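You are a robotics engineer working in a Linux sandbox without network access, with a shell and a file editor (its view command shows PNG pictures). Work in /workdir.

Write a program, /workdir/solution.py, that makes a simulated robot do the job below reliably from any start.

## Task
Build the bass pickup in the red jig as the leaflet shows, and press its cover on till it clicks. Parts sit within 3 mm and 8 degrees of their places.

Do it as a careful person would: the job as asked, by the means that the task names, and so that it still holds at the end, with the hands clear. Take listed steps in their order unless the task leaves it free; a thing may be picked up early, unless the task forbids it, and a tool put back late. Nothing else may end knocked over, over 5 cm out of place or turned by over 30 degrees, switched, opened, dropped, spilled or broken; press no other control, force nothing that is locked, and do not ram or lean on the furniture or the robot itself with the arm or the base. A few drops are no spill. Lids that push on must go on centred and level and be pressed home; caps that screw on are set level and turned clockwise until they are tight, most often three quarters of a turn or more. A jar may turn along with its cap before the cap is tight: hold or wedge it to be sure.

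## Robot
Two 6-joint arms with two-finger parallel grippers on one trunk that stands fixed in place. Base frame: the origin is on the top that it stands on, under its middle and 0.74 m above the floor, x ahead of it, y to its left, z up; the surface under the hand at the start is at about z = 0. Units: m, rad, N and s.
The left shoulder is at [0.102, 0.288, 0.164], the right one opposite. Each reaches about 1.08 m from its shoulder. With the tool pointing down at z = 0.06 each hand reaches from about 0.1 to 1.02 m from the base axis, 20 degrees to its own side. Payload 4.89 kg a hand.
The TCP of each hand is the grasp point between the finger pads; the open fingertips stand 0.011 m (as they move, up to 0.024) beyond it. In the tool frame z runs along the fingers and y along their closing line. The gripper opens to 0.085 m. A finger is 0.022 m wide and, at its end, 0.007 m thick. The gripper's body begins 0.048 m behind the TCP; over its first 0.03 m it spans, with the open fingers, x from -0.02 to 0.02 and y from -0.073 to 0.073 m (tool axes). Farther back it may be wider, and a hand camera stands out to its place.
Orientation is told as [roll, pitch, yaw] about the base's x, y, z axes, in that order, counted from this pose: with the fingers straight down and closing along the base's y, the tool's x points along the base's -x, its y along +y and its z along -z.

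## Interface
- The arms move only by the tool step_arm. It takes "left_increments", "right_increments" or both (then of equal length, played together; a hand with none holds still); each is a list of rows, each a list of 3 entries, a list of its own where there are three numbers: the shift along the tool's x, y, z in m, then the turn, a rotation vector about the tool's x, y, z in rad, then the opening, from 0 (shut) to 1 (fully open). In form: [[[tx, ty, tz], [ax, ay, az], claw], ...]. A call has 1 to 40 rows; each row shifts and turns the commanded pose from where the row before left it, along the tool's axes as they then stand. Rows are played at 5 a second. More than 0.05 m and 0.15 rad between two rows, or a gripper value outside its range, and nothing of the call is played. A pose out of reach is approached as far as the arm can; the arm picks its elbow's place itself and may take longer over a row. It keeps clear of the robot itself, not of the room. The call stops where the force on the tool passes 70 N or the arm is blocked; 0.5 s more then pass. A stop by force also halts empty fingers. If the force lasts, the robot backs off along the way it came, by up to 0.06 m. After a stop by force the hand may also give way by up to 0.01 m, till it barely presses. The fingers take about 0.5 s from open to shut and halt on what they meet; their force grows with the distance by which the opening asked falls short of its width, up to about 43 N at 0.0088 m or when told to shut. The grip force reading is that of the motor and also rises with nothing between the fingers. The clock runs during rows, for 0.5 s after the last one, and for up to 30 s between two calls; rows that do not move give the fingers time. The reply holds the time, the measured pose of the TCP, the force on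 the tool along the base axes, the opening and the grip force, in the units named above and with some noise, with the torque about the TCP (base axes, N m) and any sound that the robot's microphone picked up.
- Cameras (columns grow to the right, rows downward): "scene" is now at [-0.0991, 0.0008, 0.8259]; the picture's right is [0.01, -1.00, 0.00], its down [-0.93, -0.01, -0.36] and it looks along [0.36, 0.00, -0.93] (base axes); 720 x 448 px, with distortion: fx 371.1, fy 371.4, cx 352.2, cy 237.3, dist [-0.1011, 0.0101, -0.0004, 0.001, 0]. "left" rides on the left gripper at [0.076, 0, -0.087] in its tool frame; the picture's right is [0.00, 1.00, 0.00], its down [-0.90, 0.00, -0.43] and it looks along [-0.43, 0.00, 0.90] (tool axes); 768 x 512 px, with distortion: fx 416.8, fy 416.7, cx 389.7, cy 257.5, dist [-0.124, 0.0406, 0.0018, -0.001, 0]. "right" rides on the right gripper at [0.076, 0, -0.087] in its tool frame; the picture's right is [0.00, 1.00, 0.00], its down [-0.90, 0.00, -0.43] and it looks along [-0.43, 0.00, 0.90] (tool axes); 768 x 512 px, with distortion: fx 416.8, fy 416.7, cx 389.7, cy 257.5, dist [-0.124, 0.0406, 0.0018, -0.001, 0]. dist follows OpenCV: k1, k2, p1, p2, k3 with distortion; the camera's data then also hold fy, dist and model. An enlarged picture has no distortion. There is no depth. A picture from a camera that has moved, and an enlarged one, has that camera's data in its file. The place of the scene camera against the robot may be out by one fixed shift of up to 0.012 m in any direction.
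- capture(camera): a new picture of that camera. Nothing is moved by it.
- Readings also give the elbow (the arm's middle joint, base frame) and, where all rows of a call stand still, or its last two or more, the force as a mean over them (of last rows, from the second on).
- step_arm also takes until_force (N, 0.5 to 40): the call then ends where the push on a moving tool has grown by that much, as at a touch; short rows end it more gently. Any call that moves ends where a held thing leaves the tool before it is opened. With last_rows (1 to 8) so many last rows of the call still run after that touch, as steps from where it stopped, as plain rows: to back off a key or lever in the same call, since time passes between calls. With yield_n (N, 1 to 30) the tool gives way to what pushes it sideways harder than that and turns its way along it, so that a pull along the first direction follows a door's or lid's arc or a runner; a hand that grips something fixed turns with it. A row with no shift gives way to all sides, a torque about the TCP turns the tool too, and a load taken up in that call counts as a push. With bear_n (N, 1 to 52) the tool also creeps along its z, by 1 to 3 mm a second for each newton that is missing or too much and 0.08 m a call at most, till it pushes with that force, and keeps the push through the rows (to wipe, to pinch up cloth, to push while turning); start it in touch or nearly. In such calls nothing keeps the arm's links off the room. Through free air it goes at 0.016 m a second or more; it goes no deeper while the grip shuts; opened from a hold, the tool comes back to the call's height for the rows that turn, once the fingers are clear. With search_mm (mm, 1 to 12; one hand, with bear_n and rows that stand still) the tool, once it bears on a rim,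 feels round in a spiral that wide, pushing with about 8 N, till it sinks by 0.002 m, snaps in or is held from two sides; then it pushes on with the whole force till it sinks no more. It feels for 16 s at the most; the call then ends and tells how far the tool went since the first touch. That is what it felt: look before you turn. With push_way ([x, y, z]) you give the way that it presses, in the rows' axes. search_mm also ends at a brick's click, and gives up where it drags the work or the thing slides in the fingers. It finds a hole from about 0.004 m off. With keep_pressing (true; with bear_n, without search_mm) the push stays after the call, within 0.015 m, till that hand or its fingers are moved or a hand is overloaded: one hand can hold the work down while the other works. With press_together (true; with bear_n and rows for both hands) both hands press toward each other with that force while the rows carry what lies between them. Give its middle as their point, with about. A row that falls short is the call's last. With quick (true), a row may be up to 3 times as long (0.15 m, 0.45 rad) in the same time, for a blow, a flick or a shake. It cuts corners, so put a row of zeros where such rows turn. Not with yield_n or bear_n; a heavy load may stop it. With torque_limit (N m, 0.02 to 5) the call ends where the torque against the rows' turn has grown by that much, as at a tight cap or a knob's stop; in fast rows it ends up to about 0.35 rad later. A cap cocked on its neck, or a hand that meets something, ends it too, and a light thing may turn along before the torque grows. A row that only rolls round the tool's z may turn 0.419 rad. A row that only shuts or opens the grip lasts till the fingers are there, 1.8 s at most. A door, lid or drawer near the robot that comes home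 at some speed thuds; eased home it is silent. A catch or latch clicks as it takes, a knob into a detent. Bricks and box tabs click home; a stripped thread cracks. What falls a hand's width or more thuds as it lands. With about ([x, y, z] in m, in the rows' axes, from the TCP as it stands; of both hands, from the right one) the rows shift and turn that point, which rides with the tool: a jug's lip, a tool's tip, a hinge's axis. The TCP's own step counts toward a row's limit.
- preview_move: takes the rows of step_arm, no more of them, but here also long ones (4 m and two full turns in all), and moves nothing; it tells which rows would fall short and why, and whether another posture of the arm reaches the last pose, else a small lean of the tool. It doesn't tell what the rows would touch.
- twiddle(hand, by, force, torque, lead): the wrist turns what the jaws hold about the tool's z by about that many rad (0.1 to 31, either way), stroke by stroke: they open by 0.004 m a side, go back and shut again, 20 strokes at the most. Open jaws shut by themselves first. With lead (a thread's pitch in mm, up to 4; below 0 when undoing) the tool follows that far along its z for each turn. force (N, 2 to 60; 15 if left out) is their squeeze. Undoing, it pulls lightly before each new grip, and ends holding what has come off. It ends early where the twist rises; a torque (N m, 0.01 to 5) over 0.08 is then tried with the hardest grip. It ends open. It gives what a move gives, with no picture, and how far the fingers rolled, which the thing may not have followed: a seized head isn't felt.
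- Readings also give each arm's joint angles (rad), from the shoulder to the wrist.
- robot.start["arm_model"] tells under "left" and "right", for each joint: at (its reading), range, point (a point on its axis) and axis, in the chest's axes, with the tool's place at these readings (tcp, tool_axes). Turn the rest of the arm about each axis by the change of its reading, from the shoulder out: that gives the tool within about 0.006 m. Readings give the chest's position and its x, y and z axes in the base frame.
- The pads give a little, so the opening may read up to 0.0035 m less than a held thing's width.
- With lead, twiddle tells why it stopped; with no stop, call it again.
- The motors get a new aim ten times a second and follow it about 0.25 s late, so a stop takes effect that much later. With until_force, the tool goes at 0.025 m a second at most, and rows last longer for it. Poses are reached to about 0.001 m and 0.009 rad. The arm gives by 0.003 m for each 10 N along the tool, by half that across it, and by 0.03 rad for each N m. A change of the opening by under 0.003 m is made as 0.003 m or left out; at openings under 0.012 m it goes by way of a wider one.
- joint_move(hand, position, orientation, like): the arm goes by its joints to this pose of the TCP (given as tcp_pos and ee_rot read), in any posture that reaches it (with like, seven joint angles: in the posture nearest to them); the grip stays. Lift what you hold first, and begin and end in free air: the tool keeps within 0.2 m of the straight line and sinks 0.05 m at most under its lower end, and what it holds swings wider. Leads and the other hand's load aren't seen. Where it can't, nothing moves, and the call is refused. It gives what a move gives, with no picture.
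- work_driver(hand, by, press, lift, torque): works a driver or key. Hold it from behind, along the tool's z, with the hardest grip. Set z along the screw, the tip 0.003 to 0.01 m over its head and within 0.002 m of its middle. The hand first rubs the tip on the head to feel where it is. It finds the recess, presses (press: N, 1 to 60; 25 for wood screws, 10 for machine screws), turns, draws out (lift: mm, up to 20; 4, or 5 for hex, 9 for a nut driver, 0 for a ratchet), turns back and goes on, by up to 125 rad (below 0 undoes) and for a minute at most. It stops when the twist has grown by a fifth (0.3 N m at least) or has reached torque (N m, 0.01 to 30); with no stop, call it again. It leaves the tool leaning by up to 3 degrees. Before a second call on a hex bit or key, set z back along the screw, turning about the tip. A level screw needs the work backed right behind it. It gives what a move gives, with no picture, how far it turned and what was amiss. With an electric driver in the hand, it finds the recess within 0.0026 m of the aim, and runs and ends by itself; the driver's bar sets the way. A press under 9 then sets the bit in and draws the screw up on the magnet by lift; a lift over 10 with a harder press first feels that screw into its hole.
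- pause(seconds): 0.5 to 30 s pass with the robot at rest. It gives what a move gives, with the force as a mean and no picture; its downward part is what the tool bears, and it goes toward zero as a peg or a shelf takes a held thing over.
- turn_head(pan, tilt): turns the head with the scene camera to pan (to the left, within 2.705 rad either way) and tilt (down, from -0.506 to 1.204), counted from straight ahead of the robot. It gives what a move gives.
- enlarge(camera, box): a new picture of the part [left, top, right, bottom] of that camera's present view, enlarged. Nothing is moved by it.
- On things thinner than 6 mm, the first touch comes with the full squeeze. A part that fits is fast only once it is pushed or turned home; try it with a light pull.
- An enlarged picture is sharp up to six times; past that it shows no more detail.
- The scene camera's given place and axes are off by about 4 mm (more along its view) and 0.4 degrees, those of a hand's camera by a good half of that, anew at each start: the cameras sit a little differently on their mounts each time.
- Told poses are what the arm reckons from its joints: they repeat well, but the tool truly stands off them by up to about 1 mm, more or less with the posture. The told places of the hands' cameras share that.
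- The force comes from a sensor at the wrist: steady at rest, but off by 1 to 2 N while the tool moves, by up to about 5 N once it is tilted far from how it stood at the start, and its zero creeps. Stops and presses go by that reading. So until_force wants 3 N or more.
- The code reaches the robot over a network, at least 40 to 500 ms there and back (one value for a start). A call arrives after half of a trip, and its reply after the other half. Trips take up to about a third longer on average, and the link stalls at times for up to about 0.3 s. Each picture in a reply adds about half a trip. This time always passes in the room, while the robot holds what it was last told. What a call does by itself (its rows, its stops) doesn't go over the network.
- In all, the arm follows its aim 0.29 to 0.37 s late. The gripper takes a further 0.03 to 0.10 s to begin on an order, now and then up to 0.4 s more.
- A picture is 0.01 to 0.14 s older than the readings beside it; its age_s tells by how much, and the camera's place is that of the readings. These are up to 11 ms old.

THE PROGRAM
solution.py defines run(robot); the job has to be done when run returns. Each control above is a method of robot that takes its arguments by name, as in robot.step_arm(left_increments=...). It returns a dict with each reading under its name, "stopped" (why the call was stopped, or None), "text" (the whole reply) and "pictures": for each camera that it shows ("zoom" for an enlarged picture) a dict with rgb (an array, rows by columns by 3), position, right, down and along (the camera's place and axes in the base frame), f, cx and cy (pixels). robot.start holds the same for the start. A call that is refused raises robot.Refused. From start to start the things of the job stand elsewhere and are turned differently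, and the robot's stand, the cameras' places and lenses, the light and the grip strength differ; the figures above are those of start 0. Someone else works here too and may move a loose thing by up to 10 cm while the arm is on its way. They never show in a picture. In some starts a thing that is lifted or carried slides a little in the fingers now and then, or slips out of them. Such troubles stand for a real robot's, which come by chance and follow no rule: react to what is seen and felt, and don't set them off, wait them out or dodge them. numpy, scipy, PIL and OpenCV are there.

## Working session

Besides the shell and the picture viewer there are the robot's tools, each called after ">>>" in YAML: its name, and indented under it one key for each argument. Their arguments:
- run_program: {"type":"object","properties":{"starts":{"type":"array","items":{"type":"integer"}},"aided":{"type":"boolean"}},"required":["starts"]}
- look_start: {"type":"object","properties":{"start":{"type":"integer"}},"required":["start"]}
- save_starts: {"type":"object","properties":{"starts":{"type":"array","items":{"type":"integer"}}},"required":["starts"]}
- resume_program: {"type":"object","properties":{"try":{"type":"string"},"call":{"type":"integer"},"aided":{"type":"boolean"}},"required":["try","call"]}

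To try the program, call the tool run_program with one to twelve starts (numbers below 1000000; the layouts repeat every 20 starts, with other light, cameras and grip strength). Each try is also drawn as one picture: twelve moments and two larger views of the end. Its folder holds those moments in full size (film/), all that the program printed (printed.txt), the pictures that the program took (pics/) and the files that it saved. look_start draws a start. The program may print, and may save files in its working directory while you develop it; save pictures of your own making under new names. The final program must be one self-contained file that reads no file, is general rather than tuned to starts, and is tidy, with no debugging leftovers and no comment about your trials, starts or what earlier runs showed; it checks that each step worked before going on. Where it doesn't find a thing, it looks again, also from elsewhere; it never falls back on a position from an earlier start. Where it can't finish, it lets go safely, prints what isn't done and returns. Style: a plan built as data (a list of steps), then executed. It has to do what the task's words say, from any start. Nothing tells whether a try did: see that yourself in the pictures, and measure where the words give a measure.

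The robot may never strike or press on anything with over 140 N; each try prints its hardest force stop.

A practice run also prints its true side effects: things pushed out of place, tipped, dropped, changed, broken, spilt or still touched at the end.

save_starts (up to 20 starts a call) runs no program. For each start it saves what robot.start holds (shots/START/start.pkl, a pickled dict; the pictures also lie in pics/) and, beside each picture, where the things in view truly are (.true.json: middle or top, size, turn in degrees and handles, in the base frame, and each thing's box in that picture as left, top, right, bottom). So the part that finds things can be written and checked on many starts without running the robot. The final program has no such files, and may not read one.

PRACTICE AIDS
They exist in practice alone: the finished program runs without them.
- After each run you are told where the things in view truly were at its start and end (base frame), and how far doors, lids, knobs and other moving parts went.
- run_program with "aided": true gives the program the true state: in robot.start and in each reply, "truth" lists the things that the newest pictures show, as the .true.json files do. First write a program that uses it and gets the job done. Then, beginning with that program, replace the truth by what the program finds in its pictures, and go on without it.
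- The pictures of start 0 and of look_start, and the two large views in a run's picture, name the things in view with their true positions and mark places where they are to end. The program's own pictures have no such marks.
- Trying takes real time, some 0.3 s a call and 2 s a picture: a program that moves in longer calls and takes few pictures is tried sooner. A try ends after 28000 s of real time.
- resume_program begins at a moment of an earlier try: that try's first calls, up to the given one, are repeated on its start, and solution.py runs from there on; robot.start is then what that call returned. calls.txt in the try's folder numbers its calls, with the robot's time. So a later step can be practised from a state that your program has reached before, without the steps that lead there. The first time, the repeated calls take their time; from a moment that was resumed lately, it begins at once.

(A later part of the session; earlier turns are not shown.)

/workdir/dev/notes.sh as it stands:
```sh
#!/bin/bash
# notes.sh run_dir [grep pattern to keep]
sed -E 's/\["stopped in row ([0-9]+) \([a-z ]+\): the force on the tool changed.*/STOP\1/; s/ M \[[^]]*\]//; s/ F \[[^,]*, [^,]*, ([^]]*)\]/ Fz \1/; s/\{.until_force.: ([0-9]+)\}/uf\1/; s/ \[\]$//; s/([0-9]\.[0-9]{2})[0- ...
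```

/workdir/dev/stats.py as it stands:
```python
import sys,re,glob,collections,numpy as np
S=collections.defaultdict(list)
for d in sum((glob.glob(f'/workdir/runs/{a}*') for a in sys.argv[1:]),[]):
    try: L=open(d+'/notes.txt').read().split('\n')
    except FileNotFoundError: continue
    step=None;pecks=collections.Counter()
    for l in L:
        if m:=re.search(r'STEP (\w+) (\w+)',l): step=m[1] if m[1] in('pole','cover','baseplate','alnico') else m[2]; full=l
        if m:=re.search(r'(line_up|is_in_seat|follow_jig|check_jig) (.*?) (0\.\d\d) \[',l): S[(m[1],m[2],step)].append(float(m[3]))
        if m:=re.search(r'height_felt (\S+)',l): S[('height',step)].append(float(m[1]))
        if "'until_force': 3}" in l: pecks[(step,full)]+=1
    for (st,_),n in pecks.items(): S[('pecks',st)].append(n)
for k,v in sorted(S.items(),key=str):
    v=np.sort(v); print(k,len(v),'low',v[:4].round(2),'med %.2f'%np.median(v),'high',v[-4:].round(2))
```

>>> run_program:
  starts: [40,41,43,44,45,47,48,49,50,51,52,53]

```text
start 40: the program ran to its end; ended at 941 s after 546 calls; force stops 0; side effects: none; picture: runs/019_start40/film.png
truly, at the start (base frame, m): brass baseplate middle [0.285, 0.233, 0.027], turned -87.0 degrees; maple spacer middle [0.192, 0.315, 0.02], turned -90.0 degrees; maple spacer middle [0.192, 0.27, 0.02], turned -90.0 degrees; alnico bar middle [0.19, 0.2, 0.02], turned -90.0 degrees; wound coil middle [0.402, -0.11, 0.012], turned 89.0 degrees; wound coil middle [0.31, -0.085, 0.015], turned -90.0 degrees; pole piece middle [0.045, -0.109, 0.011], turned 96.0 degrees; pole piece middle [0.12, -0.12, 0.011], turned -19.0 degrees; pole piece middle [0.153, 0.01, 0.005], turned 90.0 degrees; pole piece middle [0.231, -0.032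, 0.02], turned 38.0 degrees; pole piece middle [0.037, -0.081, 0.011], turned -132.0 degrees; pole piece middle [0.163, -0.258, 0.011], turned 66.0 degrees; pickup cover middle [0.362, 0.265, 0.02], turned -90.0 degrees; pickup leaflet middle [0.525, 0.14, 0.133], turned -90.0 degrees; orange t-shirt middle [0.429, 0.533, 0.037], its own corners (two of the hem, then the upper outer ends) [[0.438, 0.616, 0.002], [0.455, 0.525, 0.002], [0.327, 0.515, 0.001], [0.503, 0.59, 0.001]], the middle of its top edge [0.365, 0.437, 0.002], 17% lying open; pickup jig middle [0.28, 0.09, 0.016], turned -90.0 degrees
truly, at the end (base frame, m): brass baseplate middle [0.281, 0.089, 0.03], turned -90.0 degrees; wound coil middle [0.293, 0.089, 0.035], turned 90.0 degrees; wound coil middle [0.269, 0.089, 0.035], turned -90.0 degrees; pole piece middle [0.269, 0.061, 0.034], turned 164.0 degrees; pole piece middle [0.292, 0.098, 0.034], turned -134.0 degrees; pole piece middle [0.292, 0.061, 0.034], turned 106.0 degrees; pole piece middle [0.269, 0.118, 0.034], turned -15.0 degrees; pole piece middle [0.293, 0.118, 0.034], turned -165.0 degrees; pole piece middle [0.269, 0.099, 0.034], turned 42.0 degrees; pole piece middle [0.293, 0.079, 0.034], turned -130.0 degrees; pole piece middle [0.269, 0.079, 0.034], turned 122.0 degrees; pickup cover middle [0.281, 0.089, 0.034], turned -90.0 degrees; orange t-shirt middle [0.429, 0.533, 0.037], its own corners (two of the hem, then the upper outer ends) [[0.438, 0.616, 0.002], [0.455, 0.525, 0.002], [0.327, 0.515, 0.001], [0.503, 0.59, 0.001]], the middle of its top edge [0.365, 0.437, 0.002], 17% lying open; yellow duster middle [0.382, -0.358, 0.022], its own corners [[0.504, -0.339, 0.021], [0.442, -0.364, 0.0], [0.274, -0.342, 0.002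], [0.249, -0.364, 0.025]], 20% lying open
solution.py:1729: UserWarning: Gimbal lock detected. Setting third angle to zero since it is not possible to uniquely determine all angles.
  _wrap(Builder, 'approach', lambda o, s, p, g: f"{o} v{len(LOG['views']) - 1} {p.shape.name} {six(p.pose)} {p.score:.2f} {_g(g, p)}")
pole piece 4 into the rear coil: there is no way to carry the pole piece
The pickup is built and its cover has clicked home.

start 41: the program ran to its end; ended at 920 s after 577 calls; force stops 0; side effects: none; picture: runs/019_start41/film.png
truly, at the start (base frame, m): brass baseplate middle [0.325, 0.215, 0.027], turned -90.0 degrees; maple spacer middle [0.242, 0.265, 0.02], turned -90.0 degrees; maple spacer middle [0.242, 0.22, 0.02], turned -90.0 degrees; alnico bar middle [0.24, 0.15, 0.02], turned -90.0 degrees; wound coil middle [0.415, -0.135, 0.015], turned -90.0 degrees; wound coil middle [0.36, -0.135, 0.015], turned -90.0 degrees; pickup cover middle [0.412, 0.215, 0.02], turned -90.0 degrees; pickup leaflet middle [0.568, 0.071, 0.133], turned -90.0 degrees; yellow duster middle [0.432, -0.408, 0.022], its own corners [[0.554, -0.389, 0.021], [0.492, -0.414, 0.0], [0.324, -0.392, 0.002], [0.299, -0.414, 0.025]], 20% lying open; pickup jig middle [0.33, 0.04, 0.016], turned -90.0 degrees; pickup job board middle [0.33, 0.04, 0.009], turned -90.0 degrees; orange t-shirt middle [0.479, 0.483, 0.037], its own corners (two of the hem, then the upper outer ends) [[0.488, 0.566, 0.002], [0.505, 0.475, 0.002], [0.377, 0.465, 0.001], [0.553, 0.54, 0.001]], the middle of its top edge [0.415, 0.387, 0.002], 17% lying open
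truly, at the end (base frame, m): brass baseplate middle [0.33, 0.039, 0.03], turned -90.0 degrees; wound coil middle [0.319, 0.039, 0.035], turned -90.0 degrees; wound coil middle [0.342, 0.039, 0.035], turned -90.0 degrees; pole piece middle [0.342, 0.068, 0.034], turned 136.0 degrees; pole piece middle [0.318, 0.03, 0.034], turned -105.0 degrees; pole piece middle [0.342, 0.049, 0.034], turned -74.0 degrees; pole piece middle [0.342, 0.011, 0.034], turned -74.0 degrees; pole piece middle [0.319, 0.048, 0.034], turned -168.0 degrees; pole piece middle [0.319, 0.067, 0.034], turned 14.0 degrees; pole piece middle [0.342, 0.03, 0.034], turned -30.0 degrees; pole piece middle [0.318, 0.01, 0.034], turned 135.0 degrees; pickup cover middle [0.33, 0.039, 0.034], turned -90.0 degrees; orange t-shirt middle [0.479, 0.483, 0.037], its own corners (two of the hem, then the upper outer ends) [[0.488, 0.566, 0.002], [0.505, 0.475, 0.002], [0.377, 0.465, 0.001], [0.553, 0.54, 0.001]], the middle of its top edge [0.415, 0.387, 0.002], 17% lying open; yellow duster middle [0.432, -0.408, 0.022], its own corners [[0.554, -0.389, 0.021], [0.492, -0.414, 0.0], [0.324, -0.392, 0.002], [0.299, -0.414, 0.025]], 20% lying open
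rear coil onto its pins: the coil does not enter
cover on till it clicks: the cover slipped out
The pickup is built and its cover has clicked home.

start 43: the program ran to its end; ended at 935 s after 535 calls; force stops 0; side effects: none; picture: runs/019_start43/film.png
truly, at the start (base frame, m): brass baseplate middle [0.275, 0.115, 0.027], turned -90.0 degrees; maple spacer middle [0.192, 0.165, 0.02], turned -90.0 degrees; maple spacer middle [0.192, 0.12, 0.02], turned -90.0 degrees; alnico bar middle [0.19, 0.05, 0.02], turned -90.0 degrees; wound coil middle [0.365, -0.235, 0.015], turned -90.0 degrees; wound coil middle [0.31, -0.235, 0.015], turned -90.0 degrees; pole piece middle [0.17, -0.098, 0.02], turned 75.0 degrees; pole piece middle [0.124, -0.115, 0.011], turned 93.0 degrees; pole piece middle [0.117, -0.247, 0.011], turned -109.0 degrees; pole piece middle [0.137, -0.241, 0.005], turned 104.0 degrees; pole piece middle [0.13, -0.086, 0.011], turned -21.0 degrees; pole piece middle [0.196, -0.11, 0.02], turned -55.0 degrees; pole piece middle [0.144, -0.263, 0.005], turned -89.0 degrees; pickup cover middle [0.362, 0.115, 0.02], turned -90.0 degrees; pickup leaflet middle [0.528, -0.006, 0.133], turned -92.0 degrees; yellow duster middle [0.382, -0.508, 0.022], its own corners [[0.504, -0.489, 0.021], [0.442, -0.514, 0.0], [0.274, -0.492, 0.002], [0.249, -0.514, 0.025]], 20% lying open
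truly, at the end (base frame, m): brass baseplate middle [0.28, -0.06, 0.03], turned -90.0 degrees; wound coil middle [0.292, -0.06, 0.035], turned -90.0 degrees; wound coil middle [0.268, -0.06, 0.035], turned -90.0 degrees; pole piece middle [0.268, -0.032, 0.034], turned 75.0 degrees; pole piece middle [0.292, -0.051, 0.034], turned 99.0 degrees; pole piece middle [0.268, -0.089, 0.034], turned -107.0 degrees; pole piece middle [0.292, -0.069, 0.034], turned -149.0 degrees; pole piece middle [0.291, -0.031, 0.034], turned -14.0 degrees; pole piece middle [0.292, -0.088, 0.034], turned -50.0 degrees; pole piece middle [0.268, -0.07, 0.034], turned 5.0 degrees; pole piece middle [0.268, -0.05, 0.034], turned -122.0 degrees; pickup cover middle [0.28, -0.06, 0.034], turned -90.0 degrees; yellow duster middle [0.382, -0.508, 0.022], its own corners [[0.504, -0.489, 0.021], [0.442, -0.514, 0.0], [0.274, -0.492, 0.002], [0.249, -0.514, 0.025]], 20% lying open; orange t-shirt middle [0.429, 0.383, 0.037], its own corners (two of the hem, then the upper outer ends) [[0.438, 0.466, 0.002], [0.455, 0.375, 0.002], [0.327, 0.365, 0.001], [0.503, 0.44, 0.001]], the middle of its top edge [0.365, 0.287, 0.002], 17% lying open
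The pickup is built and its cover has clicked home.

start 44: the program ran to its end; ended at 1766 s after 1109 calls; force stops 0; side effects: none; picture: runs/019_start44/film.png
truly, at the start (base frame, m): brass baseplate middle [0.325, 0.215, 0.027], turned -90.0 degrees; maple spacer middle [0.242, 0.265, 0.02], turned -90.0 degrees; maple spacer middle [0.242, 0.22, 0.02], turned -90.0 degrees; alnico bar middle [0.24, 0.15, 0.02], turned -90.0 degrees; wound coil middle [0.458, -0.18, 0.011], turned -103.0 degrees; wound coil middle [0.36, -0.135, 0.015], turned -90.0 degrees; pole piece middle [0.242, 0.01, 0.02], turned 59.0 degrees; pole piece middle [0.19, -0.321, 0.011], turned 35.0 degrees; pole piece middle [0.249, -0.256, 0.011], turned 161.0 degrees; pole piece middle [0.222, -0.27, 0.011], turned -12.0 degrees; pickup cover middle [0.412, 0.215, 0.02], turned -90.0 degrees; pickup leaflet middle [0.593, 0.171, 0.133], turned -91.0 degrees; orange t-shirt middle [0.479, 0.482, 0.037], its own corners (two of the hem, then the upper outer ends) [[0.488, 0.566, 0.002], [0.505, 0.474, 0.002], [0.378, 0.465, 0.001], [0.553, 0.54, 0.001]], the middle of its top edge [0.416, 0.387, 0.002], 17% lying open; pickup jig middle [0.33, 0.04, 0.016], turned -90.0 degrees; yellow duster middle [0.432, -0.408, 0.022], its own corners [[0.554, -0.389, 0.021], [0.492, -0.415, 0.0], [0.324, -0.393, 0.002], [0.299, -0.414, 0.025]], 20% lying open; pickup job board middle [0.33, 0.04, 0.009], turned -90.0 degrees
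truly, at the end (base frame, m): brass baseplate middle [0.331, 0.039, 0.03], turned -90.0 degrees; wound coil middle [0.319, 0.039, 0.035], turned -90.0 degrees; wound coil middle [0.343, 0.039, 0.035], turned -90.0 degrees; pole piece middle [0.343, 0.03, 0.034], turned -43.0 degrees; pole piece middle [0.319, 0.01, 0.034], turned 58.0 degrees; pole piece middle [0.319, 0.068, 0.034], turned 86.0 degrees; pole piece middle [0.319, 0.03, 0.034], turned -150.0 degrees; pole piece middle [0.343, 0.011, 0.034], turned -134.0 degrees; pole piece middle [0.343, 0.049, 0.034], turned 151.0 degrees; pole piece middle [0.319, 0.049, 0.034], turned 32.0 degrees; pole piece middle [0.343, 0.068, 0.034], turned 62.0 degrees; pickup cover middle [0.331, 0.039, 0.034], turned -90.0 degrees; orange t-shirt middle [0.479, 0.482, 0.037], its own corners (two of the hem, then the upper outer ends) [[0.488, 0.566, 0.002], [0.505, 0.474, 0.002], [0.378, 0.465, 0.001], [0.553, 0.54, 0.001]], the middle of its top edge [0.416, 0.387, 0.002], 17% lying open; yellow duster middle [0.432, -0.408, 0.022], its own corners [[0.554, -0.389, 0.021], [0.492, -0.415, 0.0], [0.324, -0.393, 0.002], [0.299, -0.414, 0.025]], 20% lying open
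rear coil onto its pins: the coil does not enter
rear coil onto its pins: there is no way to carry the coil
rear coil onto its pins: there is no way to carry the coil
rear coil onto its pins: there is no way to carry the coil
solution.py:1729: UserWarning: Gimbal lock detected. Setting third angle to zero since it is not possible to uniquely determine all angles.
  _wrap(Builder, 'approach', lambda o, s, p, g: f"{o} v{len(LOG['views']) - 1} {p.shape.name} {six(p.pose)} {p.score:.2f} {_g(g, p)}")
solution.py:1718: UserWarning: Gimbal lock detected. Setting third angle to zero since it is not possible to uniquely determine all angles.
  if say: note(name, say(out, *a, **k))
pole piece 4 into the rear coil: no pole piece can be taken
pole piece 4 into the rear coil: no pole piece can be taken
pole piece 4 into the rear coil: no pole piece can be taken
The pickup is built and its cover has clicked home.

start 45: the program ran to its end; ended at 822 s after 515 calls; force stops 0; side effects: none; picture: runs/019_start45/film.png
truly, at the start (base frame, m): brass baseplate middle [0.325, 0.215, 0.027], turned -90.0 degrees; alnico bar middle [0.24, 0.15, 0.02], turned -90.0 degrees; wound coil middle [0.501, -0.18, 0.006], turned 137.0 degrees; pickup cover middle [0.412, 0.215, 0.02], turned -90.0 degrees; pickup leaflet middle [0.562, 0.089, 0.133], turned -90.0 degrees; pickup jig middle [0.33, 0.04, 0.016], turned -90.0 degrees; yellow duster middle [0.432, -0.408, 0.022], its own corners [[0.554, -0.389, 0.021], [0.492, -0.415, 0.0], [0.324, -0.393, 0.002], [0.299, -0.414, 0.025]], 20% lying open; pickup job board middle [0.33, 0.04, 0.009], turned -90.0 degrees; orange t-shirt middle [0.479, 0.482, 0.037], its own corners (two of the hem, then the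 upper outer ends) [[0.488, 0.566, 0.002], [0.505, 0.474, 0.002], [0.378, 0.465, 0.001], [0.553, 0.54, 0.001]], the middle of its top edge [0.416, 0.387, 0.002], 17% lying open
truly, at the end (base frame, m): brass baseplate middle [0.331, 0.039, 0.03], turned -90.0 degrees; wound coil middle [0.343, 0.04, 0.035], turned 90.0 degrees; wound coil middle [0.319, 0.039, 0.035], turned 90.0 degrees; pole piece middle [0.318, 0.03, 0.034], turned -15.0 degrees; pole piece middle [0.342, 0.011, 0.034], turned -140.0 degrees; pole piece middle [0.342, 0.068, 0.034], turned -87.0 degrees; pole piece middle [0.318, 0.011, 0.034], turned 60.0 degrees; pole piece middle [0.319, 0.068, 0.034], turned 91.0 degrees; pole piece middle [0.319, 0.049, 0.034], turned 58.0 degrees; pole piece middle [0.343, 0.03, 0.034], turned 179.0 degrees; pole piece middle [0.343, 0.049, 0.034], turned -105.0 degrees; pickup cover middle [0.331, 0.039, 0.034], turned -90.0 degrees; orange t-shirt middle [0.479, 0.482, 0.037], its own corners (two of the hem, then the upper outer ends) [[0.488, 0.566, 0.002], [0.505, 0.474, 0.002], [0.378, 0.465, 0.001], [0.553, 0.54, 0.001]], the middle of its top edge [0.416, 0.387, 0.002], 17% lying open; yellow duster middle [0.432, -0.408, 0.022], its own corners [[0.554, -0.389, 0.021], [0.492, -0.415, 0.0], [0.324, -0.393, 0.002], [0.299, -0.414, 0.025]], 20% lying open
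The pickup is built and its cover has clicked home.

start 47: the program ran to its end; ended at 1144 s after 678 calls; force stops 0; side effects: none; picture: runs/019_start47/film.png
truly, at the start (base frame, m): brass baseplate middle [0.225, 0.265, 0.027], turned -90.0 degrees; alnico bar middle [0.14, 0.2, 0.02], turned -90.0 degrees; wound coil middle [0.353, -0.118, 0.014], turned 1.0 degrees; wound coil middle [0.258, -0.129, 0.015], turned 89.0 degrees; pole piece middle [0.183, -0.196, 0.011], turned 157.0 degrees; pole piece middle [0.116, -0.181, 0.005], turned 180.0 degrees; pole piece middle [0.152, -0.182, 0.005], turned -180.0 degrees; pole piece middle [0.128, -0.198, 0.011], turned 74.0 degrees; pickup cover middle [0.312, 0.249, 0.02], turned -114.0 degrees; pickup leaflet middle [0.479, 0.176, 0.133], turned -92.0 degrees; orange t-shirt middle [0.379, 0.532, 0.037], its own corners (two of the hem, then the upper outer ends) [[0.388, 0.616, 0.002], [0.405, 0.524, 0.002], [0.278, 0.515, 0.001], [0.453, 0.59, 0.001]], the middle of its top edge [0.316, 0.437, 0.002], 17% lying open; pickup jig middle [0.23, 0.09, 0.016], turned -90.0 degrees; yellow duster middle [0.332, -0.358, 0.022], its own corners [[0.454, -0.339, 0.021], [0.392, -0.365, 0.0], [0.224, -0.343, 0.002], [0.199, -0.364, 0.025]], 20% lying open
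truly, at the end (base frame, m): brass baseplate middle [0.231, 0.09, 0.03], turned -90.0 degrees; wound coil middle [0.242, 0.09, 0.035], turned 90.0 degrees; wound coil middle [0.219, 0.09, 0.035], turned 90.0 degrees; pole piece middle [0.243, 0.1, 0.034], turned -25.0 degrees; pole piece middle [0.243, 0.119, 0.034], turned 30.0 degrees; pole piece middle [0.219, 0.099, 0.034], turned -147.0 degrees; pole piece middle [0.219, 0.119, 0.034], turned 1.0 degrees; pole piece middle [0.219, 0.062, 0.034], turned 15.0 degrees; pole piece middle [0.242, 0.08, 0.034], turned -77.0 degrees; pole piece middle [0.243, 0.062, 0.034], turned -62.0 degrees; pole piece middle [0.218, 0.081, 0.034], turned 120.0 degrees; pickup cover middle [0.231, 0.09, 0.034], turned -90.0 degrees; orange t-shirt middle [0.379, 0.532, 0.037], its own corners (two of the hem, then the upper outer ends) [[0.388, 0.616, 0.002], [0.405, 0.524, 0.002], [0.278, 0.515, 0.001], [0.453, 0.59, 0.001]], the middle of its top edge [0.316, 0.437, 0.002], 17% lying open; yellow duster middle [0.332, -0.358, 0.022], its own corners [[0.454, -0.339, 0.021], [0.392, -0.365, 0.0], [0.224, -0.343, 0.002], [0.199, -0.364, 0.025]], 20% lying open; pickup leaflet middle [0.479, 0.176, 0.133], turned -92.0 degrees
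rear coil onto its pins: the coil does not enter
solution.py:1718: UserWarning: Gimbal lock detected. Setting third angle to zero since it is not possible to uniquely determine all angles.
  if say: note(name, say(out, *a, **k))
The pickup is built and its cover has clicked home.

start 48: the program ran to its end; ended at 949 s after 536 calls; force stops 0; side effects: none; picture: runs/019_start48/film.png
truly, at the start (base frame, m): brass baseplate middle [0.325, 0.165, 0.027], turned -90.0 degrees; maple spacer middle [0.242, 0.215, 0.02], turned -90.0 degrees; maple spacer middle [0.242, 0.17, 0.02], turned -90.0 degrees; alnico bar middle [0.24, 0.1, 0.02], turned -90.0 degrees; wound coil middle [0.463, -0.218, 0.012], turned -25.0 degrees; wound coil middle [0.34, -0.222, 0.015], turned 102.0 degrees; pole piece middle [0.273, -0.13, 0.02], turned 83.0 degrees; pole piece middle [0.16, -0.152, 0.011], turned 95.0 degrees; pole piece middle [0.149, -0.2, 0.011], turned 126.0 degrees; pole piece middle [0.217, -0.267, 0.02], turned 110.0 degrees; pole piece middle [0.169, -0.113, 0.011], turned -11.0 degrees; pole piece middle [0.152, -0.05, 0.011], turned 127.0 degrees; pole piece middle [0.276, -0.28, 0.011], turned -75.0 degrees; pickup cover middle [0.425, 0.093, 0.02], turned -85.0 degrees; pickup leaflet middle [0.575, 0.04, 0.133], turned -90.0 degrees; yellow duster middle [0.432, -0.458, 0.022], its own corners [[0.554, -0.439, 0.021], [0.492, -0.464, 0.0], [0.324, -0.442, 0.002], [0.299, -0.464, 0.025]], 20% lying open
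truly, at the end (base frame, m): brass baseplate middle [0.33, -0.01, 0.03], turned -90.0 degrees; wound coil middle [0.343, -0.01, 0.035], turned -90.0 degrees; wound coil middle [0.319, -0.01, 0.035], turned 90.0 degrees; pole piece middle [0.343, 0.019, 0.034], turned 74.0 degrees; pole piece middle [0.343, -0.039, 0.034], turned 102.0 degrees; pole piece middle [0.342, -0.001, 0.034], turned 134.0 degrees; pole piece middle [0.319, 0.0, 0.034], turned 150.0 degrees; pole piece middle [0.318, -0.038, 0.034], turned -14.0 degrees; pole piece middle [0.319, -0.02, 0.034], turned 139.0 degrees; pole piece middle [0.343, -0.019, 0.034], turned -121.0 degrees; pole piece middle [0.318, 0.019, 0.034], turned -30.0 degrees; pickup cover middle [0.33, -0.01, 0.034], turned -90.0 degrees; orange t-shirt middle [0.479, 0.433, 0.037], its own corners (two of the hem, then the upper outer ends) [[0.488, 0.516, 0.002], [0.505, 0.425, 0.002], [0.377, 0.415, 0.001], [0.553, 0.49, 0.001]], the middle of its top edge [0.415, 0.337, 0.002], 17% lying open; yellow duster middle [0.432, -0.458, 0.022], its own corners [[0.554, -0.439, 0.021], [0.492, -0.464, 0.0], [0.324, -0.442, 0.002], [0.299, -0.464, 0.025]], 20% lying open
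The pickup is built and its cover has clicked home.

start 49: the program ran to its end; ended at 1273 s after 733 calls; force stops 0; side effects: none; picture: runs/019_start49/film.png
truly, at the start (base frame, m): brass baseplate middle [0.325, 0.215, 0.027], turned -90.0 degrees; maple spacer middle [0.242, 0.265, 0.02], turned -90.0 degrees; maple spacer middle [0.242, 0.22, 0.02], turned -90.0 degrees; alnico bar middle [0.24, 0.15, 0.02], turned -90.0 degrees; wound coil middle [0.418, -0.029, 0.015], turned 84.0 degrees; wound coil middle [0.354, -0.171, 0.015], turned 92.0 degrees; pole piece middle [0.253, -0.053, 0.02], turned -166.0 degrees; pole piece middle [0.151, -0.056, 0.011], turned -25.0 degrees; pole piece middle [0.125, -0.179, 0.011], turned 125.0 degrees; pole piece middle [0.233, -0.216, 0.02], turned -19.0 degrees; pole piece middle [0.121, -0.086, 0.011], turned -55.0 degrees; pole piece middle [0.218, -0.08, 0.02], turned 172.0 degrees; pole piece middle [0.095, -0.171, 0.011], turned 97.0 degrees; pole piece middle [0.433, -0.257, 0.011], turned -15.0 degrees; pickup cover middle [0.412, 0.215, 0.02], turned -90.0 degrees; pickup leaflet middle [0.583, 0.071, 0.133], turned -96.0 degrees
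truly, at the end (base frame, m): brass baseplate middle [0.331, 0.04, 0.03], turned -90.0 degrees; wound coil middle [0.319, 0.04, 0.035], turned 90.0 degrees; wound coil middle [0.343, 0.039, 0.035], turned 89.0 degrees; pole piece middle [0.343, 0.011, 0.034], turned -166.0 degrees; pole piece middle [0.318, 0.049, 0.034], turned -19.0 degrees; pole piece middle [0.318, 0.012, 0.034], turned 130.0 degrees; pole piece middle [0.343, 0.068, 0.034], turned 29.0 degrees; pole piece middle [0.318, 0.069, 0.034], turned -47.0 degrees; pole piece middle [0.343, 0.03, 0.034], turned 167.0 degrees; pole piece middle [0.319, 0.031, 0.034], turned 102.0 degrees; pole piece middle [0.343, 0.049, 0.034], turned 30.0 degrees; pickup cover middle [0.331, 0.04, 0.034], turned -91.0 degrees; orange t-shirt middle [0.479, 0.482, 0.037], its own corners (two of the hem, then the upper outer ends) [[0.488, 0.566, 0.002], [0.505, 0.474, 0.002], [0.378, 0.465, 0.001], [0.553, 0.54, 0.001]], the middle of its top edge [0.416, 0.387, 0.002], 17% lying open; yellow duster middle [0.432, -0.408, 0.022], its own corners [[0.554, -0.389, 0.021], [0.492, -0.415, 0.0], [0.324, -0.393, 0.002], [0.299, -0.414, 0.025]], 20% lying open
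right spacer onto its pins: the spacer does not enter
right spacer onto its pins: the spacer slipped out
rear coil onto its pins: the coil does not enter
rear coil onto its pins: the coil does not enter
The pickup is built and its cover has clicked home.

start 50: the program ran to its end; ended at 1008 s after 518 calls; force stops 0; side effects: none; picture: runs/019_start50/film.png
truly, at the start (base frame, m): brass baseplate middle [0.322, 0.16, 0.024], turned 175.0 degrees; maple spacer middle [0.242, 0.265, 0.02], turned -90.0 degrees; maple spacer middle [0.242, 0.22, 0.02], turned -90.0 degrees; alnico bar middle [0.24, 0.15, 0.02], turned -90.0 degrees; wound coil middle [0.415, -0.135, 0.015], turned -90.0 degrees; wound coil middle [0.332, -0.134, 0.015], turned -86.0 degrees; pickup cover middle [0.412, 0.215, 0.02], turned -90.0 degrees; pickup leaflet middle [0.58, 0.141, 0.133], turned -93.0 degrees; yellow duster middle [0.432, -0.408, 0.022], its own corners [[0.554, -0.389, 0.021], [0.492, -0.415, 0.0], [0.324, -0.393, 0.002], [0.299, -0.414, 0.025]], 20% lying open; pickup jig middle [0.33, 0.04, 0.016], turned -90.0 degrees; pickup job board middle [0.33, 0.04, 0.009], turned -90.0 degrees; orange t-shirt middle [0.479, 0.482, 0.037], its own corners (two of the hem, then the upper outer ends) [[0.488, 0.566, 0.002], [0.505, 0.474, 0.002], [0.378, 0.465, 0.001], [0.553, 0.54, 0.001]], the middle of its top edge [0.416, 0.387, 0.002], 17% lying open
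truly, at the end (base frame, m): brass baseplate middle [0.331, 0.039, 0.03], turned 90.0 degrees; wound coil middle [0.319, 0.039, 0.035], turned -90.0 degrees; wound coil middle [0.343, 0.039, 0.035], turned -90.0 degrees; pole piece middle [0.343, 0.067, 0.034], turned -166.0 degrees; pole piece middle [0.344, 0.048, 0.034], turned 173.0 degrees; pole piece middle [0.319, 0.03, 0.034], turned -58.0 degrees; pole piece middle [0.319, 0.01, 0.034], turned -76.0 degrees; pole piece middle [0.343, 0.03, 0.034], turned -165.0 degrees; pole piece middle [0.319, 0.067, 0.034], turned -45.0 degrees; pole piece middle [0.343, 0.01, 0.034], turned 97.0 degrees; pole piece middle [0.318, 0.049, 0.034], turned 125.0 degrees; pickup cover middle [0.331, 0.039, 0.034], turned -90.0 degrees; orange t-shirt middle [0.479, 0.482, 0.037], its own corners (two of the hem, then the upper outer ends) [[0.488, 0.566, 0.002], [0.505, 0.474, 0.002], [0.378, 0.465, 0.001], [0.553, 0.54, 0.001]], the middle of its top edge [0.416, 0.387, 0.002], 17% lying open; yellow duster middle [0.432, -0.408, 0.022], its own corners [[0.554, -0.389, 0.021], [0.492, -0.415, 0.0], [0.324, -0.393, 0.002], [0.299, -0.414, 0.025]], 20% lying open
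front coil onto its pins: the fingers met something on their way to the coil
The pickup is built and its cover has clicked home.

start 51: the program ran to its end; ended at 851 s after 494 calls; force stops 0; side effects: none; picture: runs/019_start51/film.png
truly, at the start (base frame, m): brass baseplate middle [0.275, 0.215, 0.027], turned -90.0 degrees; maple spacer middle [0.192, 0.265, 0.02], turned -90.0 degrees; maple spacer middle [0.192, 0.22, 0.02], turned -90.0 degrees; alnico bar middle [0.19, 0.15, 0.02], turned -90.0 degrees; wound coil middle [0.362, -0.088, 0.015], turned -7.0 degrees; wound coil middle [0.306, -0.176, 0.015], turned -100.0 degrees; pickup cover middle [0.365, 0.233, 0.02], turned -66.0 degrees; pickup leaflet middle [0.535, 0.127, 0.133], turned -93.0 degrees; yellow duster middle [0.382, -0.408, 0.022], its own corners [[0.504, -0.389, 0.021], [0.442, -0.414, 0.0], [0.274, -0.392, 0.002], [0.249, -0.414, 0.025]], 20% lying open; pickup jig middle [0.28, 0.04, 0.016], turned -90.0 degrees; pickup job board middle [0.28, 0.04, 0.009], turned -90.0 degrees; orange t-shirt middle [0.429, 0.483, 0.037], its own corners (two of the hem, then the upper outer ends) [[0.438, 0.566, 0.002], [0.455, 0.475, 0.002], [0.327, 0.465, 0.001], [0.503, 0.54, 0.001]], the middle of its top edge [0.365, 0.387, 0.002], 17% lying open
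truly, at the end (base frame, m): brass baseplate middle [0.281, 0.04, 0.03], turned -90.0 degrees; wound coil middle [0.293, 0.039, 0.035], turned 90.0 degrees; wound coil middle [0.269, 0.04, 0.035], turned -90.0 degrees; pole piece middle [0.293, 0.03, 0.034], turned -104.0 degrees; pole piece middle [0.292, 0.048, 0.034], turned -14.0 degrees; pole piece middle [0.292, 0.068, 0.034], turned -148.0 degrees; pole piece middle [0.27, 0.011, 0.034], turned 110.0 degrees; pole piece middle [0.27, 0.031, 0.034], turned 16.0 degrees; pole piece middle [0.292, 0.011, 0.034], turned 45.0 degrees; pole piece middle [0.269, 0.049, 0.034], turned 107.0 degrees; pole piece middle [0.269, 0.068, 0.034], turned 43.0 degrees; pickup cover middle [0.281, 0.04, 0.034], turned -90.0 degrees; orange t-shirt middle [0.429, 0.483, 0.037], its own corners (two of the hem, then the upper outer ends) [[0.438, 0.566, 0.002], [0.455, 0.475, 0.002], [0.327, 0.465, 0.001], [0.503, 0.54, 0.001]], the middle of its top edge [0.365, 0.387, 0.002], 17% lying open; yellow duster middle [0.382, -0.408, 0.022], its own corners [[0.504, -0.389, 0.021], [0.442, -0.414, 0.0], [0.274, -0.392, 0.002], [0.249, -0.414, 0.025]], 20% lying open
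The pickup is built and its cover has clicked home.

start 52: the program ran to its end; ended at 920 s after 506 calls; force stops 0; side effects: none; picture: runs/019_start52/film.png
truly, at the start (base frame, m): brass baseplate middle [0.325, 0.215, 0.027], turned -90.0 degrees; maple spacer middle [0.242, 0.265, 0.02], turned -90.0 degrees; maple spacer middle [0.242, 0.22, 0.02], turned -90.0 degrees; alnico bar middle [0.24, 0.15, 0.02], turned -90.0 degrees; wound coil middle [0.436, -0.168, 0.015], turned -156.0 degrees; wound coil middle [0.384, -0.108, 0.015], turned -176.0 degrees; pole piece middle [0.163, -0.103, 0.011], turned -128.0 degrees; pole piece middle [0.246, -0.031, 0.02], turned 147.0 degrees; pole piece middle [0.13, -0.153, 0.011], turned -29.0 degrees; pole piece middle [0.189, -0.199, 0.011], turned 51.0 degrees; pole piece middle [0.139, -0.055, 0.011], turned -70.0 degrees; pole piece middle [0.159, -0.025, 0.011], turned -89.0 degrees; pole piece middle [0.277, -0.176, 0.02], turned 87.0 degrees; pickup cover middle [0.414, 0.2, 0.02], turned 93.0 degrees; pickup leaflet middle [0.576, 0.098, 0.133], turned -90.0 degrees; yellow duster middle [0.432, -0.408, 0.022], its own corners [[0.554, -0.389, 0.021], [0.492, -0.415, 0.0], [0.324, -0.393, 0.002], [0.299, -0.414, 0.025]], 20% lying open
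truly, at the end (base frame, m): brass baseplate middle [0.332, 0.039, 0.03], turned -90.0 degrees; wound coil middle [0.32, 0.039, 0.035], turned -90.0 degrees; wound coil middle [0.344, 0.039, 0.035], turned -90.0 degrees; pole piece middle [0.344, 0.068, 0.034], turned -136.0 degrees; pole piece middle [0.32, 0.068, 0.034], turned 144.0 degrees; pole piece middle [0.32, 0.011, 0.034], turned -28.0 degrees; pole piece middle [0.32, 0.03, 0.034], turned 46.0 degrees; pole piece middle [0.343, 0.01, 0.034], turned -75.0 degrees; pole piece middle [0.344, 0.049, 0.034], turned -89.0 degrees; pole piece middle [0.344, 0.03, 0.034], turned 77.0 degrees; pole piece middle [0.32, 0.049, 0.034], turned -30.0 degrees; pickup cover middle [0.332, 0.039, 0.034], turned 90.0 degrees; orange t-shirt middle [0.479, 0.482, 0.037], its own corners (two of the hem, then the upper outer ends) [[0.488, 0.566, 0.002], [0.505, 0.474, 0.002], [0.378, 0.465, 0.001], [0.553, 0.54, 0.001]], the middle of its top edge [0.416, 0.387, 0.002], 17% lying open; yellow duster middle [0.432, -0.408, 0.022], its own corners [[0.554, -0.389, 0.021], [0.492, -0.415, 0.0], [0.324, -0.393, 0.002], [0.299, -0.414, 0.025]], 20% lying open
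The pickup is built and its cover has clicked home.

start 53: the program ran to its end; ended at 1464 s after 706 calls; force stops 0; side effects: none; picture: runs/019_start53/film.png
truly, at the start (base frame, m): brass baseplate middle [0.225, 0.215, 0.027], turned -90.0 degrees; maple spacer middle [0.142, 0.265, 0.02], turned -90.0 degrees; maple spacer middle [0.142, 0.22, 0.02], turned -90.0 degrees; alnico bar middle [0.14, 0.15, 0.02], turned -90.0 degrees; wound coil middle [0.352, 0.058, 0.012], turned 85.0 degrees; wound coil middle [0.26, -0.135, 0.015], turned -90.0 degrees; pole piece middle [0.164, -0.008, 0.02], turned 28.0 degrees; pole piece middle [0.179, -0.243, 0.011], turned 46.0 degrees; pole piece middle [0.128, -0.035, 0.02], turned -84.0 degrees; pole piece middle [0.147, -0.244, 0.011], turned 152.0 degrees; pole piece middle [0.094, -0.236, 0.011], turned 167.0 degrees; pickup cover middle [0.312, 0.215, 0.02], turned -90.0 degrees; pickup leaflet middle [0.475, 0.09, 0.133], turned -90.0 degrees; yellow duster middle [0.332, -0.408, 0.022], its own corners [[0.454, -0.389, 0.021], [0.392, -0.415, 0.0], [0.224, -0.393, 0.002], [0.199, -0.414, 0.025]], 20% lying open; pickup jig middle [0.23, 0.04, 0.016], turned -90.0 degrees; pickup job board middle [0.23, 0.04, 0.009], turned -90.0 degrees
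truly, at the end (base frame, m): brass baseplate middle [0.23, 0.039, 0.03], turned -90.0 degrees; wound coil middle [0.218, 0.039, 0.035], turned 90.0 degrees; wound coil middle [0.242, 0.039, 0.035], turned -90.0 degrees; pole piece middle [0.241, 0.067, 0.034], turned 15.0 degrees; pole piece middle [0.242, 0.029, 0.034], turned 105.0 degrees; pole piece middle [0.218, 0.048, 0.034], turned -56.0 degrees; pole piece middle [0.241, 0.048, 0.034], turned -74.0 degrees; pole piece middle [0.242, 0.01, 0.034], turned 15.0 degrees; pole piece middle [0.218, 0.011, 0.034], turned -78.0 degrees; pole piece middle [0.218, 0.03, 0.034], turned -160.0 degrees; pole piece middle [0.218, 0.067, 0.034], turned 163.0 degrees; pickup cover middle [0.23, 0.039, 0.034], turned -90.0 degrees; orange t-shirt middle [0.379, 0.482, 0.037], its own corners (two of the hem, then the upper outer ends) [[0.388, 0.566, 0.002], [0.405, 0.474, 0.002], [0.278, 0.465, 0.001], [0.453, 0.54, 0.001]], the middle of its top edge [0.316, 0.387, 0.002], 17% lying open; yellow duster middle [0.332, -0.408, 0.022], its own corners [[0.454, -0.389, 0.021], [0.392, -0.415, 0.0], [0.224, -0.393, 0.002], [0.199, -0.414, 0.025]], 20% lying open
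left spacer onto its pins: the spacer does not enter
front coil onto its pins: the coil slipped out
pole piece 3 into the front coil: the fingers did not close on the pole piece
pole piece 2 into the rear coil: the pole piece slipped out
The pickup is built and its cover has clicked home.
```

```bash
cd /workdir && cp solution.py dev/solution_019.py && rm -rf dev/src_019 && cp -r src dev/src_019; ls runs | tail -13; python3 dev/stats.py $(cd runs; ls -d 019_*) 2>&1 | tail -40
```

```text
018_start8
019_start40
019_start41
019_start43
019_start44
019_start45
019_start47
019_start48
019_start49
019_start50
019_start51
019_start52
019_start53
('check_jig', 'jig', 'coil') 10 low [0.85 0.86 0.88 0.88] med 0.89 high [0.89 0.9  0.91 0.91]
('check_jig', 'jig', 'cover') 1 low [0.86] med 0.86 high [0.86]
('check_jig', 'jig', 'pole') 6 low [0.87 0.87 0.89 0.9 ] med 0.90 high [0.89 0.9  0.91 0.91]
('check_jig', 'jig', 'spacer') 3 low [0.86 0.86 0.87] med 0.86 high [0.86 0.86 0.87]
('follow_jig', 'jig', 'alnico') 24 low [0.81 0.83 0.84 0.84] med 0.89 high [0.9  0.9  0.91 0.91]
('follow_jig', 'jig', 'baseplate') 24 low [0.84 0.84 0.84 0.85] med 0.87 high [0.9  0.91 0.97 0.99]
('follow_jig', 'jig', 'coil') 53 low [0.81 0.83 0.83 0.85] med 0.88 high [0.92 0.92 0.93 0.94]
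('follow_jig', 'jig', 'cover') 24 low [0.86 0.87 0.87 0.88] med 0.90 high [0.94 0.95 0.95 0.95]
('follow_jig', 'jig', 'pole') 192 low [0.81 0.82 0.83 0.83] med 0.89 high [0.93 0.93 0.94 0.94]
('follow_jig', 'jig', 'spacer') 50 low [0.78 0.79 0.8  0.81] med 0.84 high [0.9  0.9  0.9  0.92]
('height', 'alnico') 12 low [-0.1  -0.08  0.01  0.11] med 0.20 high [0.31 0.31 0.4  0.53]
('height', 'baseplate') 15 low [0.5 0.5 0.6 0.6] med 0.80 high [0.9 1.  1.  1.8]
('height', 'coil') 24 low [0.2  0.2  0.21 0.29] med 0.36 high [0.44 0.5  0.52 0.59]
('height', 'cover') 27 low [-0.3 -0.2 -0.2 -0.2] med 0.90 high [ 1.4 11.2 11.2 11.5]
('height', 'pole') 96 low [-0.    0.03  0.07  0.07] med 0.31 high [0.52 0.52 0.53 0.71]
('height', 'spacer') 24 low [-1.27  0.21  0.22  0.25] med 0.45 high [0.64 0.72 0.74 0.75]
('is_in_seat', "baseplate's pins", 'baseplate') 12 low [0.65 0.67 0.67 0.68] med 0.69 high [0.7  0.7  0.72 0.72]
('is_in_seat', 'alnico bar', 'alnico') 12 low [0.82 0.82 0.82 0.82] med 0.84 high [0.87 0.88 0.88 0.89]
('is_in_seat', 'coil', 'coil') 24 low [0.85 0.87 0.87 0.87] med 0.90 high [0.91 0.92 0.92 0.92]
('is_in_seat', 'cover', 'cover') 12 low [0.82 0.83 0.84 0.84] med 0.84 high [0.85 0.85 0.85 0.85]
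('is_in_seat', 'pole piece', 'pole') 96 low [0.8  0.82 0.82 0.84] med 0.87 high [0.9  0.91 0.91 0.92]
('is_in_seat', 'spacer', 'spacer') 24 low [0.71 0.72 0.73 0.74] med 0.76 high [0.79 0.79 0.79 0.8 ]
('line_up', "baseplate's pins", 'alnico') 12 low [0.53 0.56 0.56 0.57] med 0.59 high [0.61 0.62 0.63 0.66]
('line_up', "baseplate's pins", 'coil') 29 low [0.52 0.56 0.6  0.6 ] med 0.65 high [0.72 0.72 0.74 0.76]
('line_up', "baseplate's pins", 'cover') 12 low [0. 0. 0. 0.] med 0.00 high [0. 0. 0. 0.]
('line_up', "baseplate's pins", 'spacer') 26 low [0.64 0.65 0.66 0.67] med 0.77 high [0.81 0.81 0.82 0.84]
('line_up', 'coil', 'pole') 96 low [0.66 0.68 0.7  0.71] med 0.84 high [0.91 0.92 0.93 0.93]
('pecks', 'alnico') 12 low [1 1 1 1] med 1.00 high [1 1 1 1]
('pecks', 'baseplate') 12 low [1 1 1 1] med 1.00 high [2 3 3 3]
('pecks', 'coil') 24 low [1 1 1 1] med 2.00 high [15 16 18 29]
('pecks', 'cover') 12 low [1 1 1 1] med 1.00 high [1 1 1 1]
('pecks', 'pole') 96 low [1 1 1 1] med 1.00 high [2 3 3 4]
('pecks', 'spacer') 24 low [1 1 1 1] med 1.00 high [ 3  5 15 18]
```

```bash
cd /workdir && for s in 41 47; do echo "## $s"; W=170 dev/notes.sh runs/019_start$s | sed -n '/STEP front coil/,/STEP pole piece 1 into the front/p' | grep -v "refit_load" | head -75; done
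```

```text
## 41
 210  358.7 ==== STEP front coil onto its pins
 216  372.8 approach True v45 coil [414.66,-133.61,15.02,90.07,0.01,0.0] 0.86 right w23 open35 tilt0 hold[0.0,0.0,20.78]
 218  376.2   call uf4 z 0.0393 Fz -0.2 gap 0.0347
 221  380.7 take gap 22.7
 224  384.1   fit 403 v 46 follow_jig jig 0.88 [-0.21,-0.38,0.09,-0.01,-0.01,-0.1]
 225  384.1   fit 408 v 47 line_up baseplate's pins 0.61 [-0.28,-0.28,-0.01,0.01,-0.0,-0.13]
 227  388.0   call uf3 z 0.0656 Fz -0.4 gap 0.0227
 228  389.6   call uf8 z 0.0562 Fz 0.1 gap 0.0227
 233  398.8   call uf4 z 0.0649 Fz 1.1 gap 0.0 STOP12
 233  398.8 height_felt 0.41
 236  402.5   fit 409 v 48 follow_jig jig 0.87 [0.14,-0.06,-0.07,-0.09,-0.01,0.02]
 237  402.5   fit 410 v 49 is_in_seat coil 0.87 [-0.05,-0.58,0.0,0.0,0.0,-0.05]
 237  402.5 is_in_seat True
 237  402.5 ==== STEP rear coil onto its pins
 241  410.0 approach True v50 coil [359.69,-133.71,15.06,90.06,0.0,0.0] 0.88 right w23 open35 tilt0 hold[0.0,0.0,24.28]
 243  413.5   call uf4 z 0.0422 Fz 0.7 gap 0.0353
 246  418.0 take gap 22.7
 249  421.2   fit 420 v 51 follow_jig jig 0.90 [0.12,0.16,0.11,-0.02,-0.0,-0.01]
 250  421.2   fit 425 v 52 line_up baseplate's pins 0.62 [-0.19,-0.64,-0.01,0.01,-0.0,-0.0]
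 252  425.4   call uf3 z 0.0699 Fz 0.3 gap 0.0227 STOP6
 255  429.6   call uf3 z 0.0707 Fz 0.4 gap 0.0227 STOP6
 258  434.1   call uf3 z 0.0703 Fz 0.6 gap 0.0227 STOP6
 261  438.4   call uf3 z 0.071 Fz 0.7 gap 0.0227 STOP6
 264  442.4   call uf3 z 0.0708 Fz 0.6 gap 0.0227 STOP5
 267  446.5   call uf3 z 0.0706 Fz 0.5 gap 0.0227 STOP6
 270  450.9   call uf3 z 0.0709 Fz 0.8 gap 0.0227 STOP6
 273  454.9   call uf3 z 0.0707 Fz 0.3 gap 0.0227 STOP5
 276  459.1   call uf3 z 0.0705 Fz 0.4 gap 0.0227 STOP6
 279  463.6   call uf3 z 0.0709 Fz 0.9 gap 0.0227 STOP6
 282  467.8   call uf3 z 0.0711 Fz 0.7 gap 0.0227 STOP5
 285  472.0   call uf3 z 0.0706 Fz 0.9 gap 0.0227 STOP5
 288  476.2   call uf3 z 0.0708 Fz 1.0 gap 0.0227 STOP6
 289  477.4 insert SETBACK the coil does not enter
 289  477.4 PRINT rear coil onto its pins: the coil does not enter
 295  486.0   call uf3 z 0.0393 Fz 1.4 gap 0.0227 STOP8
 297  489.3 set_down [349.78,-98.72,15.0,90.06,0.0,0.0]
 300  493.8   fit 430 v 54 check_jig jig 0.86 [-0.31,0.14,-0.02,0.0,0.0,-0.01]
 303  496.8 search [343.  39.  16.] (110,)  v55
 307  505.9 approach True v56 coil [349.78,-98.81,15.01,89.98,-0.0,0.0] 0.84 right w23 open35 tilt0 hold[0.0,0.0,24.28]
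 309  509.4   call uf4 z 0.0422 Fz 0.0 gap 0.0353
 312  513.8 take gap 22.7
 315  516.9   fit 457 v 57 follow_jig jig 0.86 [0.41,-0.05,0.16,-0.03,0.0,0.02]
 316  516.9   fit 462 v 58 line_up baseplate's pins 0.71 [-0.09,-0.44,-0.01,0.01,-0.0,0.01]
 318  520.8   call uf3 z 0.0689 Fz 0.0 gap 0.0227
 319  522.0   call uf8 z 0.0658 Fz -0.1 gap 0.0227
 324  531.5   call uf4 z 0.0648 Fz 1.1 gap 0.0 STOP12
 324  531.5 height_felt 0.31
 327  535.2   fit 463 v 59 follow_jig jig 0.86 [-0.27,-0.08,0.05,-0.06,0.01,0.0]
 328  535.2   fit 464 v 60 is_in_seat coil 0.89 [-0.6,0.27,0.01,0.0,-0.0,0.06]
 328  535.2 is_in_seat True
 328  535.2 ==== STEP pole piece 1 into the front coil
## 47
 241  411.4 ==== STEP front coil onto its pins
 247  425.2 approach True v47 coil [257.38,-129.38,15.15,89.23,0.0,-0.0] 0.83 right w23 open35 tilt0 hold[0.0,0.0,20.78]
 249  428.7   call uf4 z 0.0383 Fz 0.2 gap 0.0349
 252  433.2 take gap 22.8
 255  436.9   fit 428 v 48 follow_jig jig 0.86 [0.27,0.37,0.04,-0.01,-0.01,0.23]
 256  436.9   fit 433 v 49 line_up baseplate's pins 0.63 [-0.09,-0.09,-0.01,0.01,-0.0,-0.04]
 258  440.9   call uf3 z 0.0646 Fz -0.1 gap 0.0228
 259  442.5   call uf8 z 0.055 Fz 0.7 gap 0.0228
 264  451.9   call uf4 z 0.0641 Fz 1.1 gap 0.0 STOP12
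 264  451.9 height_felt 0.41
 267  455.6   fit 434 v 50 follow_jig jig 0.85 [-0.03,-0.13,-0.03,-0.08,-0.01,-0.02]
 268  455.6   fit 435 v 51 is_in_seat coil 0.88 [0.52,0.1,0.01,-0.0,0.0,0.14]
 268  455.6 is_in_seat True
 268  455.6 ==== STEP rear coil onto its pins
 272  462.7 approach True v52 coil [352.5,-119.31,13.43,1.11,9.95,-1.01] 0.78 right w23 open35 tilt10 hold[10.0,0.0,20.78]
 274  466.3   call uf4 z 0.0344 Fz 0.2 gap 0.0349
 277  471.4 take gap 23.2
 282  480.2   call uf3 z 0.0346 Fz 0.5 gap 0.0232 STOP7
 284  483.7 set_down [309.54,-11.07,15.0,90.14,0.0,0.0]
 287  489.1 approach True v54 coil [309.49,-10.68,15.03,90.16,0.01,0.0] 0.85 right w23 open35 tilt0 hold[0.0,0.0,24.28]
 289  492.6   call uf4 z 0.0414 Fz 0.2 gap 0.0356
 292  497.1 take gap 22.8
 295  500.0   fit 462 v 55 follow_jig jig 0.85 [0.24,-0.08,0.07,-0.03,0.01,-0.03]
 296  500.0   fit 467 v 56 line_up baseplate's pins 0.56 [-0.19,-0.2,-0.02,0.01,0.0,-0.1]
 298  504.1   call uf3 z 0.0697 Fz 0.5 gap 0.0228 STOP6
 301  508.2   call uf3 z 0.0695 Fz 0.4 gap 0.0228 STOP5
 304  512.5   call uf3 z 0.0691 Fz 0.0 gap 0.0228 STOP6
 307  516.9   call uf3 z 0.0699 Fz 0.7 gap 0.0228 STOP6
 310  521.0   call uf3 z 0.0699 Fz 0.1 gap 0.0228 STOP5
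 313  525.0   call uf3 z 0.0695 Fz 0.7 gap 0.0228 STOP5
 316  528.5   call uf3 z 0.0731 Fz 0.1 gap 0.0228 STOP3
 319  532.4   call uf3 z 0.0728 Fz 0.5 gap 0.0228 STOP3
 322  536.1   call uf3 z 0.0736 Fz 1.2 gap 0.0228 STOP3
 325  539.9   call uf3 z 0.0734 Fz 0.9 gap 0.0228 STOP3
 328  543.7   call uf3 z 0.0734 Fz 1.0 gap 0.0228 STOP3
 331  547.5   call uf3 z 0.073 Fz 0.8 gap 0.0228 STOP3
 334  551.2   call uf3 z 0.0729 Fz 0.3 gap 0.0228 STOP3
 335  552.4 insert SETBACK the coil does not enter
 335  552.4 PRINT rear coil onto its pins: the coil does not enter
 341  561.1   call uf3 z 0.0416 Fz 0.3 gap 0.0228 STOP7
 343  564.6 set_down [309.54,-11.07,15.0,90.14,0.0,0.0]
 348  577.7   fit 472 v 58 check_jig jig 0.88 [-0.61,-0.1,-0.02,-0.0,0.01,-0.14]
 351  580.7 search [244.  86.  16.] (110,)  v59
 355  593.2 approach True v60 coil [309.49,-11.6,14.96,90.11,0.01,-0.0] 0.86 left w23 open35 tilt0 hold[0.0,0.0,24.28]
 357  596.9   call uf4 z 0.0426 Fz 0.8 gap 0.034
 360  601.4 take gap 22.8
 363  604.3   fit 514 v 61 follow_jig jig 0.90 [0.56,0.29,0.07,-0.01,-0.0,-0.02]
 364  604.3   fit 519 v 62 line_up baseplate's pins 0.66 [-0.02,-0.15,-0.0,0.0,-0.0,0.01]
 366  608.3   call uf3 z 0.0704 Fz 0.0 gap 0.0228
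 367  609.5   call uf8 z 0.0657 Fz -0.2 gap 0.0228
 372  618.7   call uf4 z 0.0647 Fz 1.1 gap 0.0 STOP12
 372  618.7 height_felt 0.2
 375  622.4   fit 520 v 63 follow_jig jig 0.87 [-0.16,-0.26,-0.15,-0.09,0.01,-0.08]
 376  622.4   fit 521 v 64 is_in_seat coil 0.92 [0.08,0.41,-0.01,-0.0,0.0,0.13]
 376  622.4 is_in_seat True
 376  622.4 ==== STEP pole piece 1 into the front coil
```

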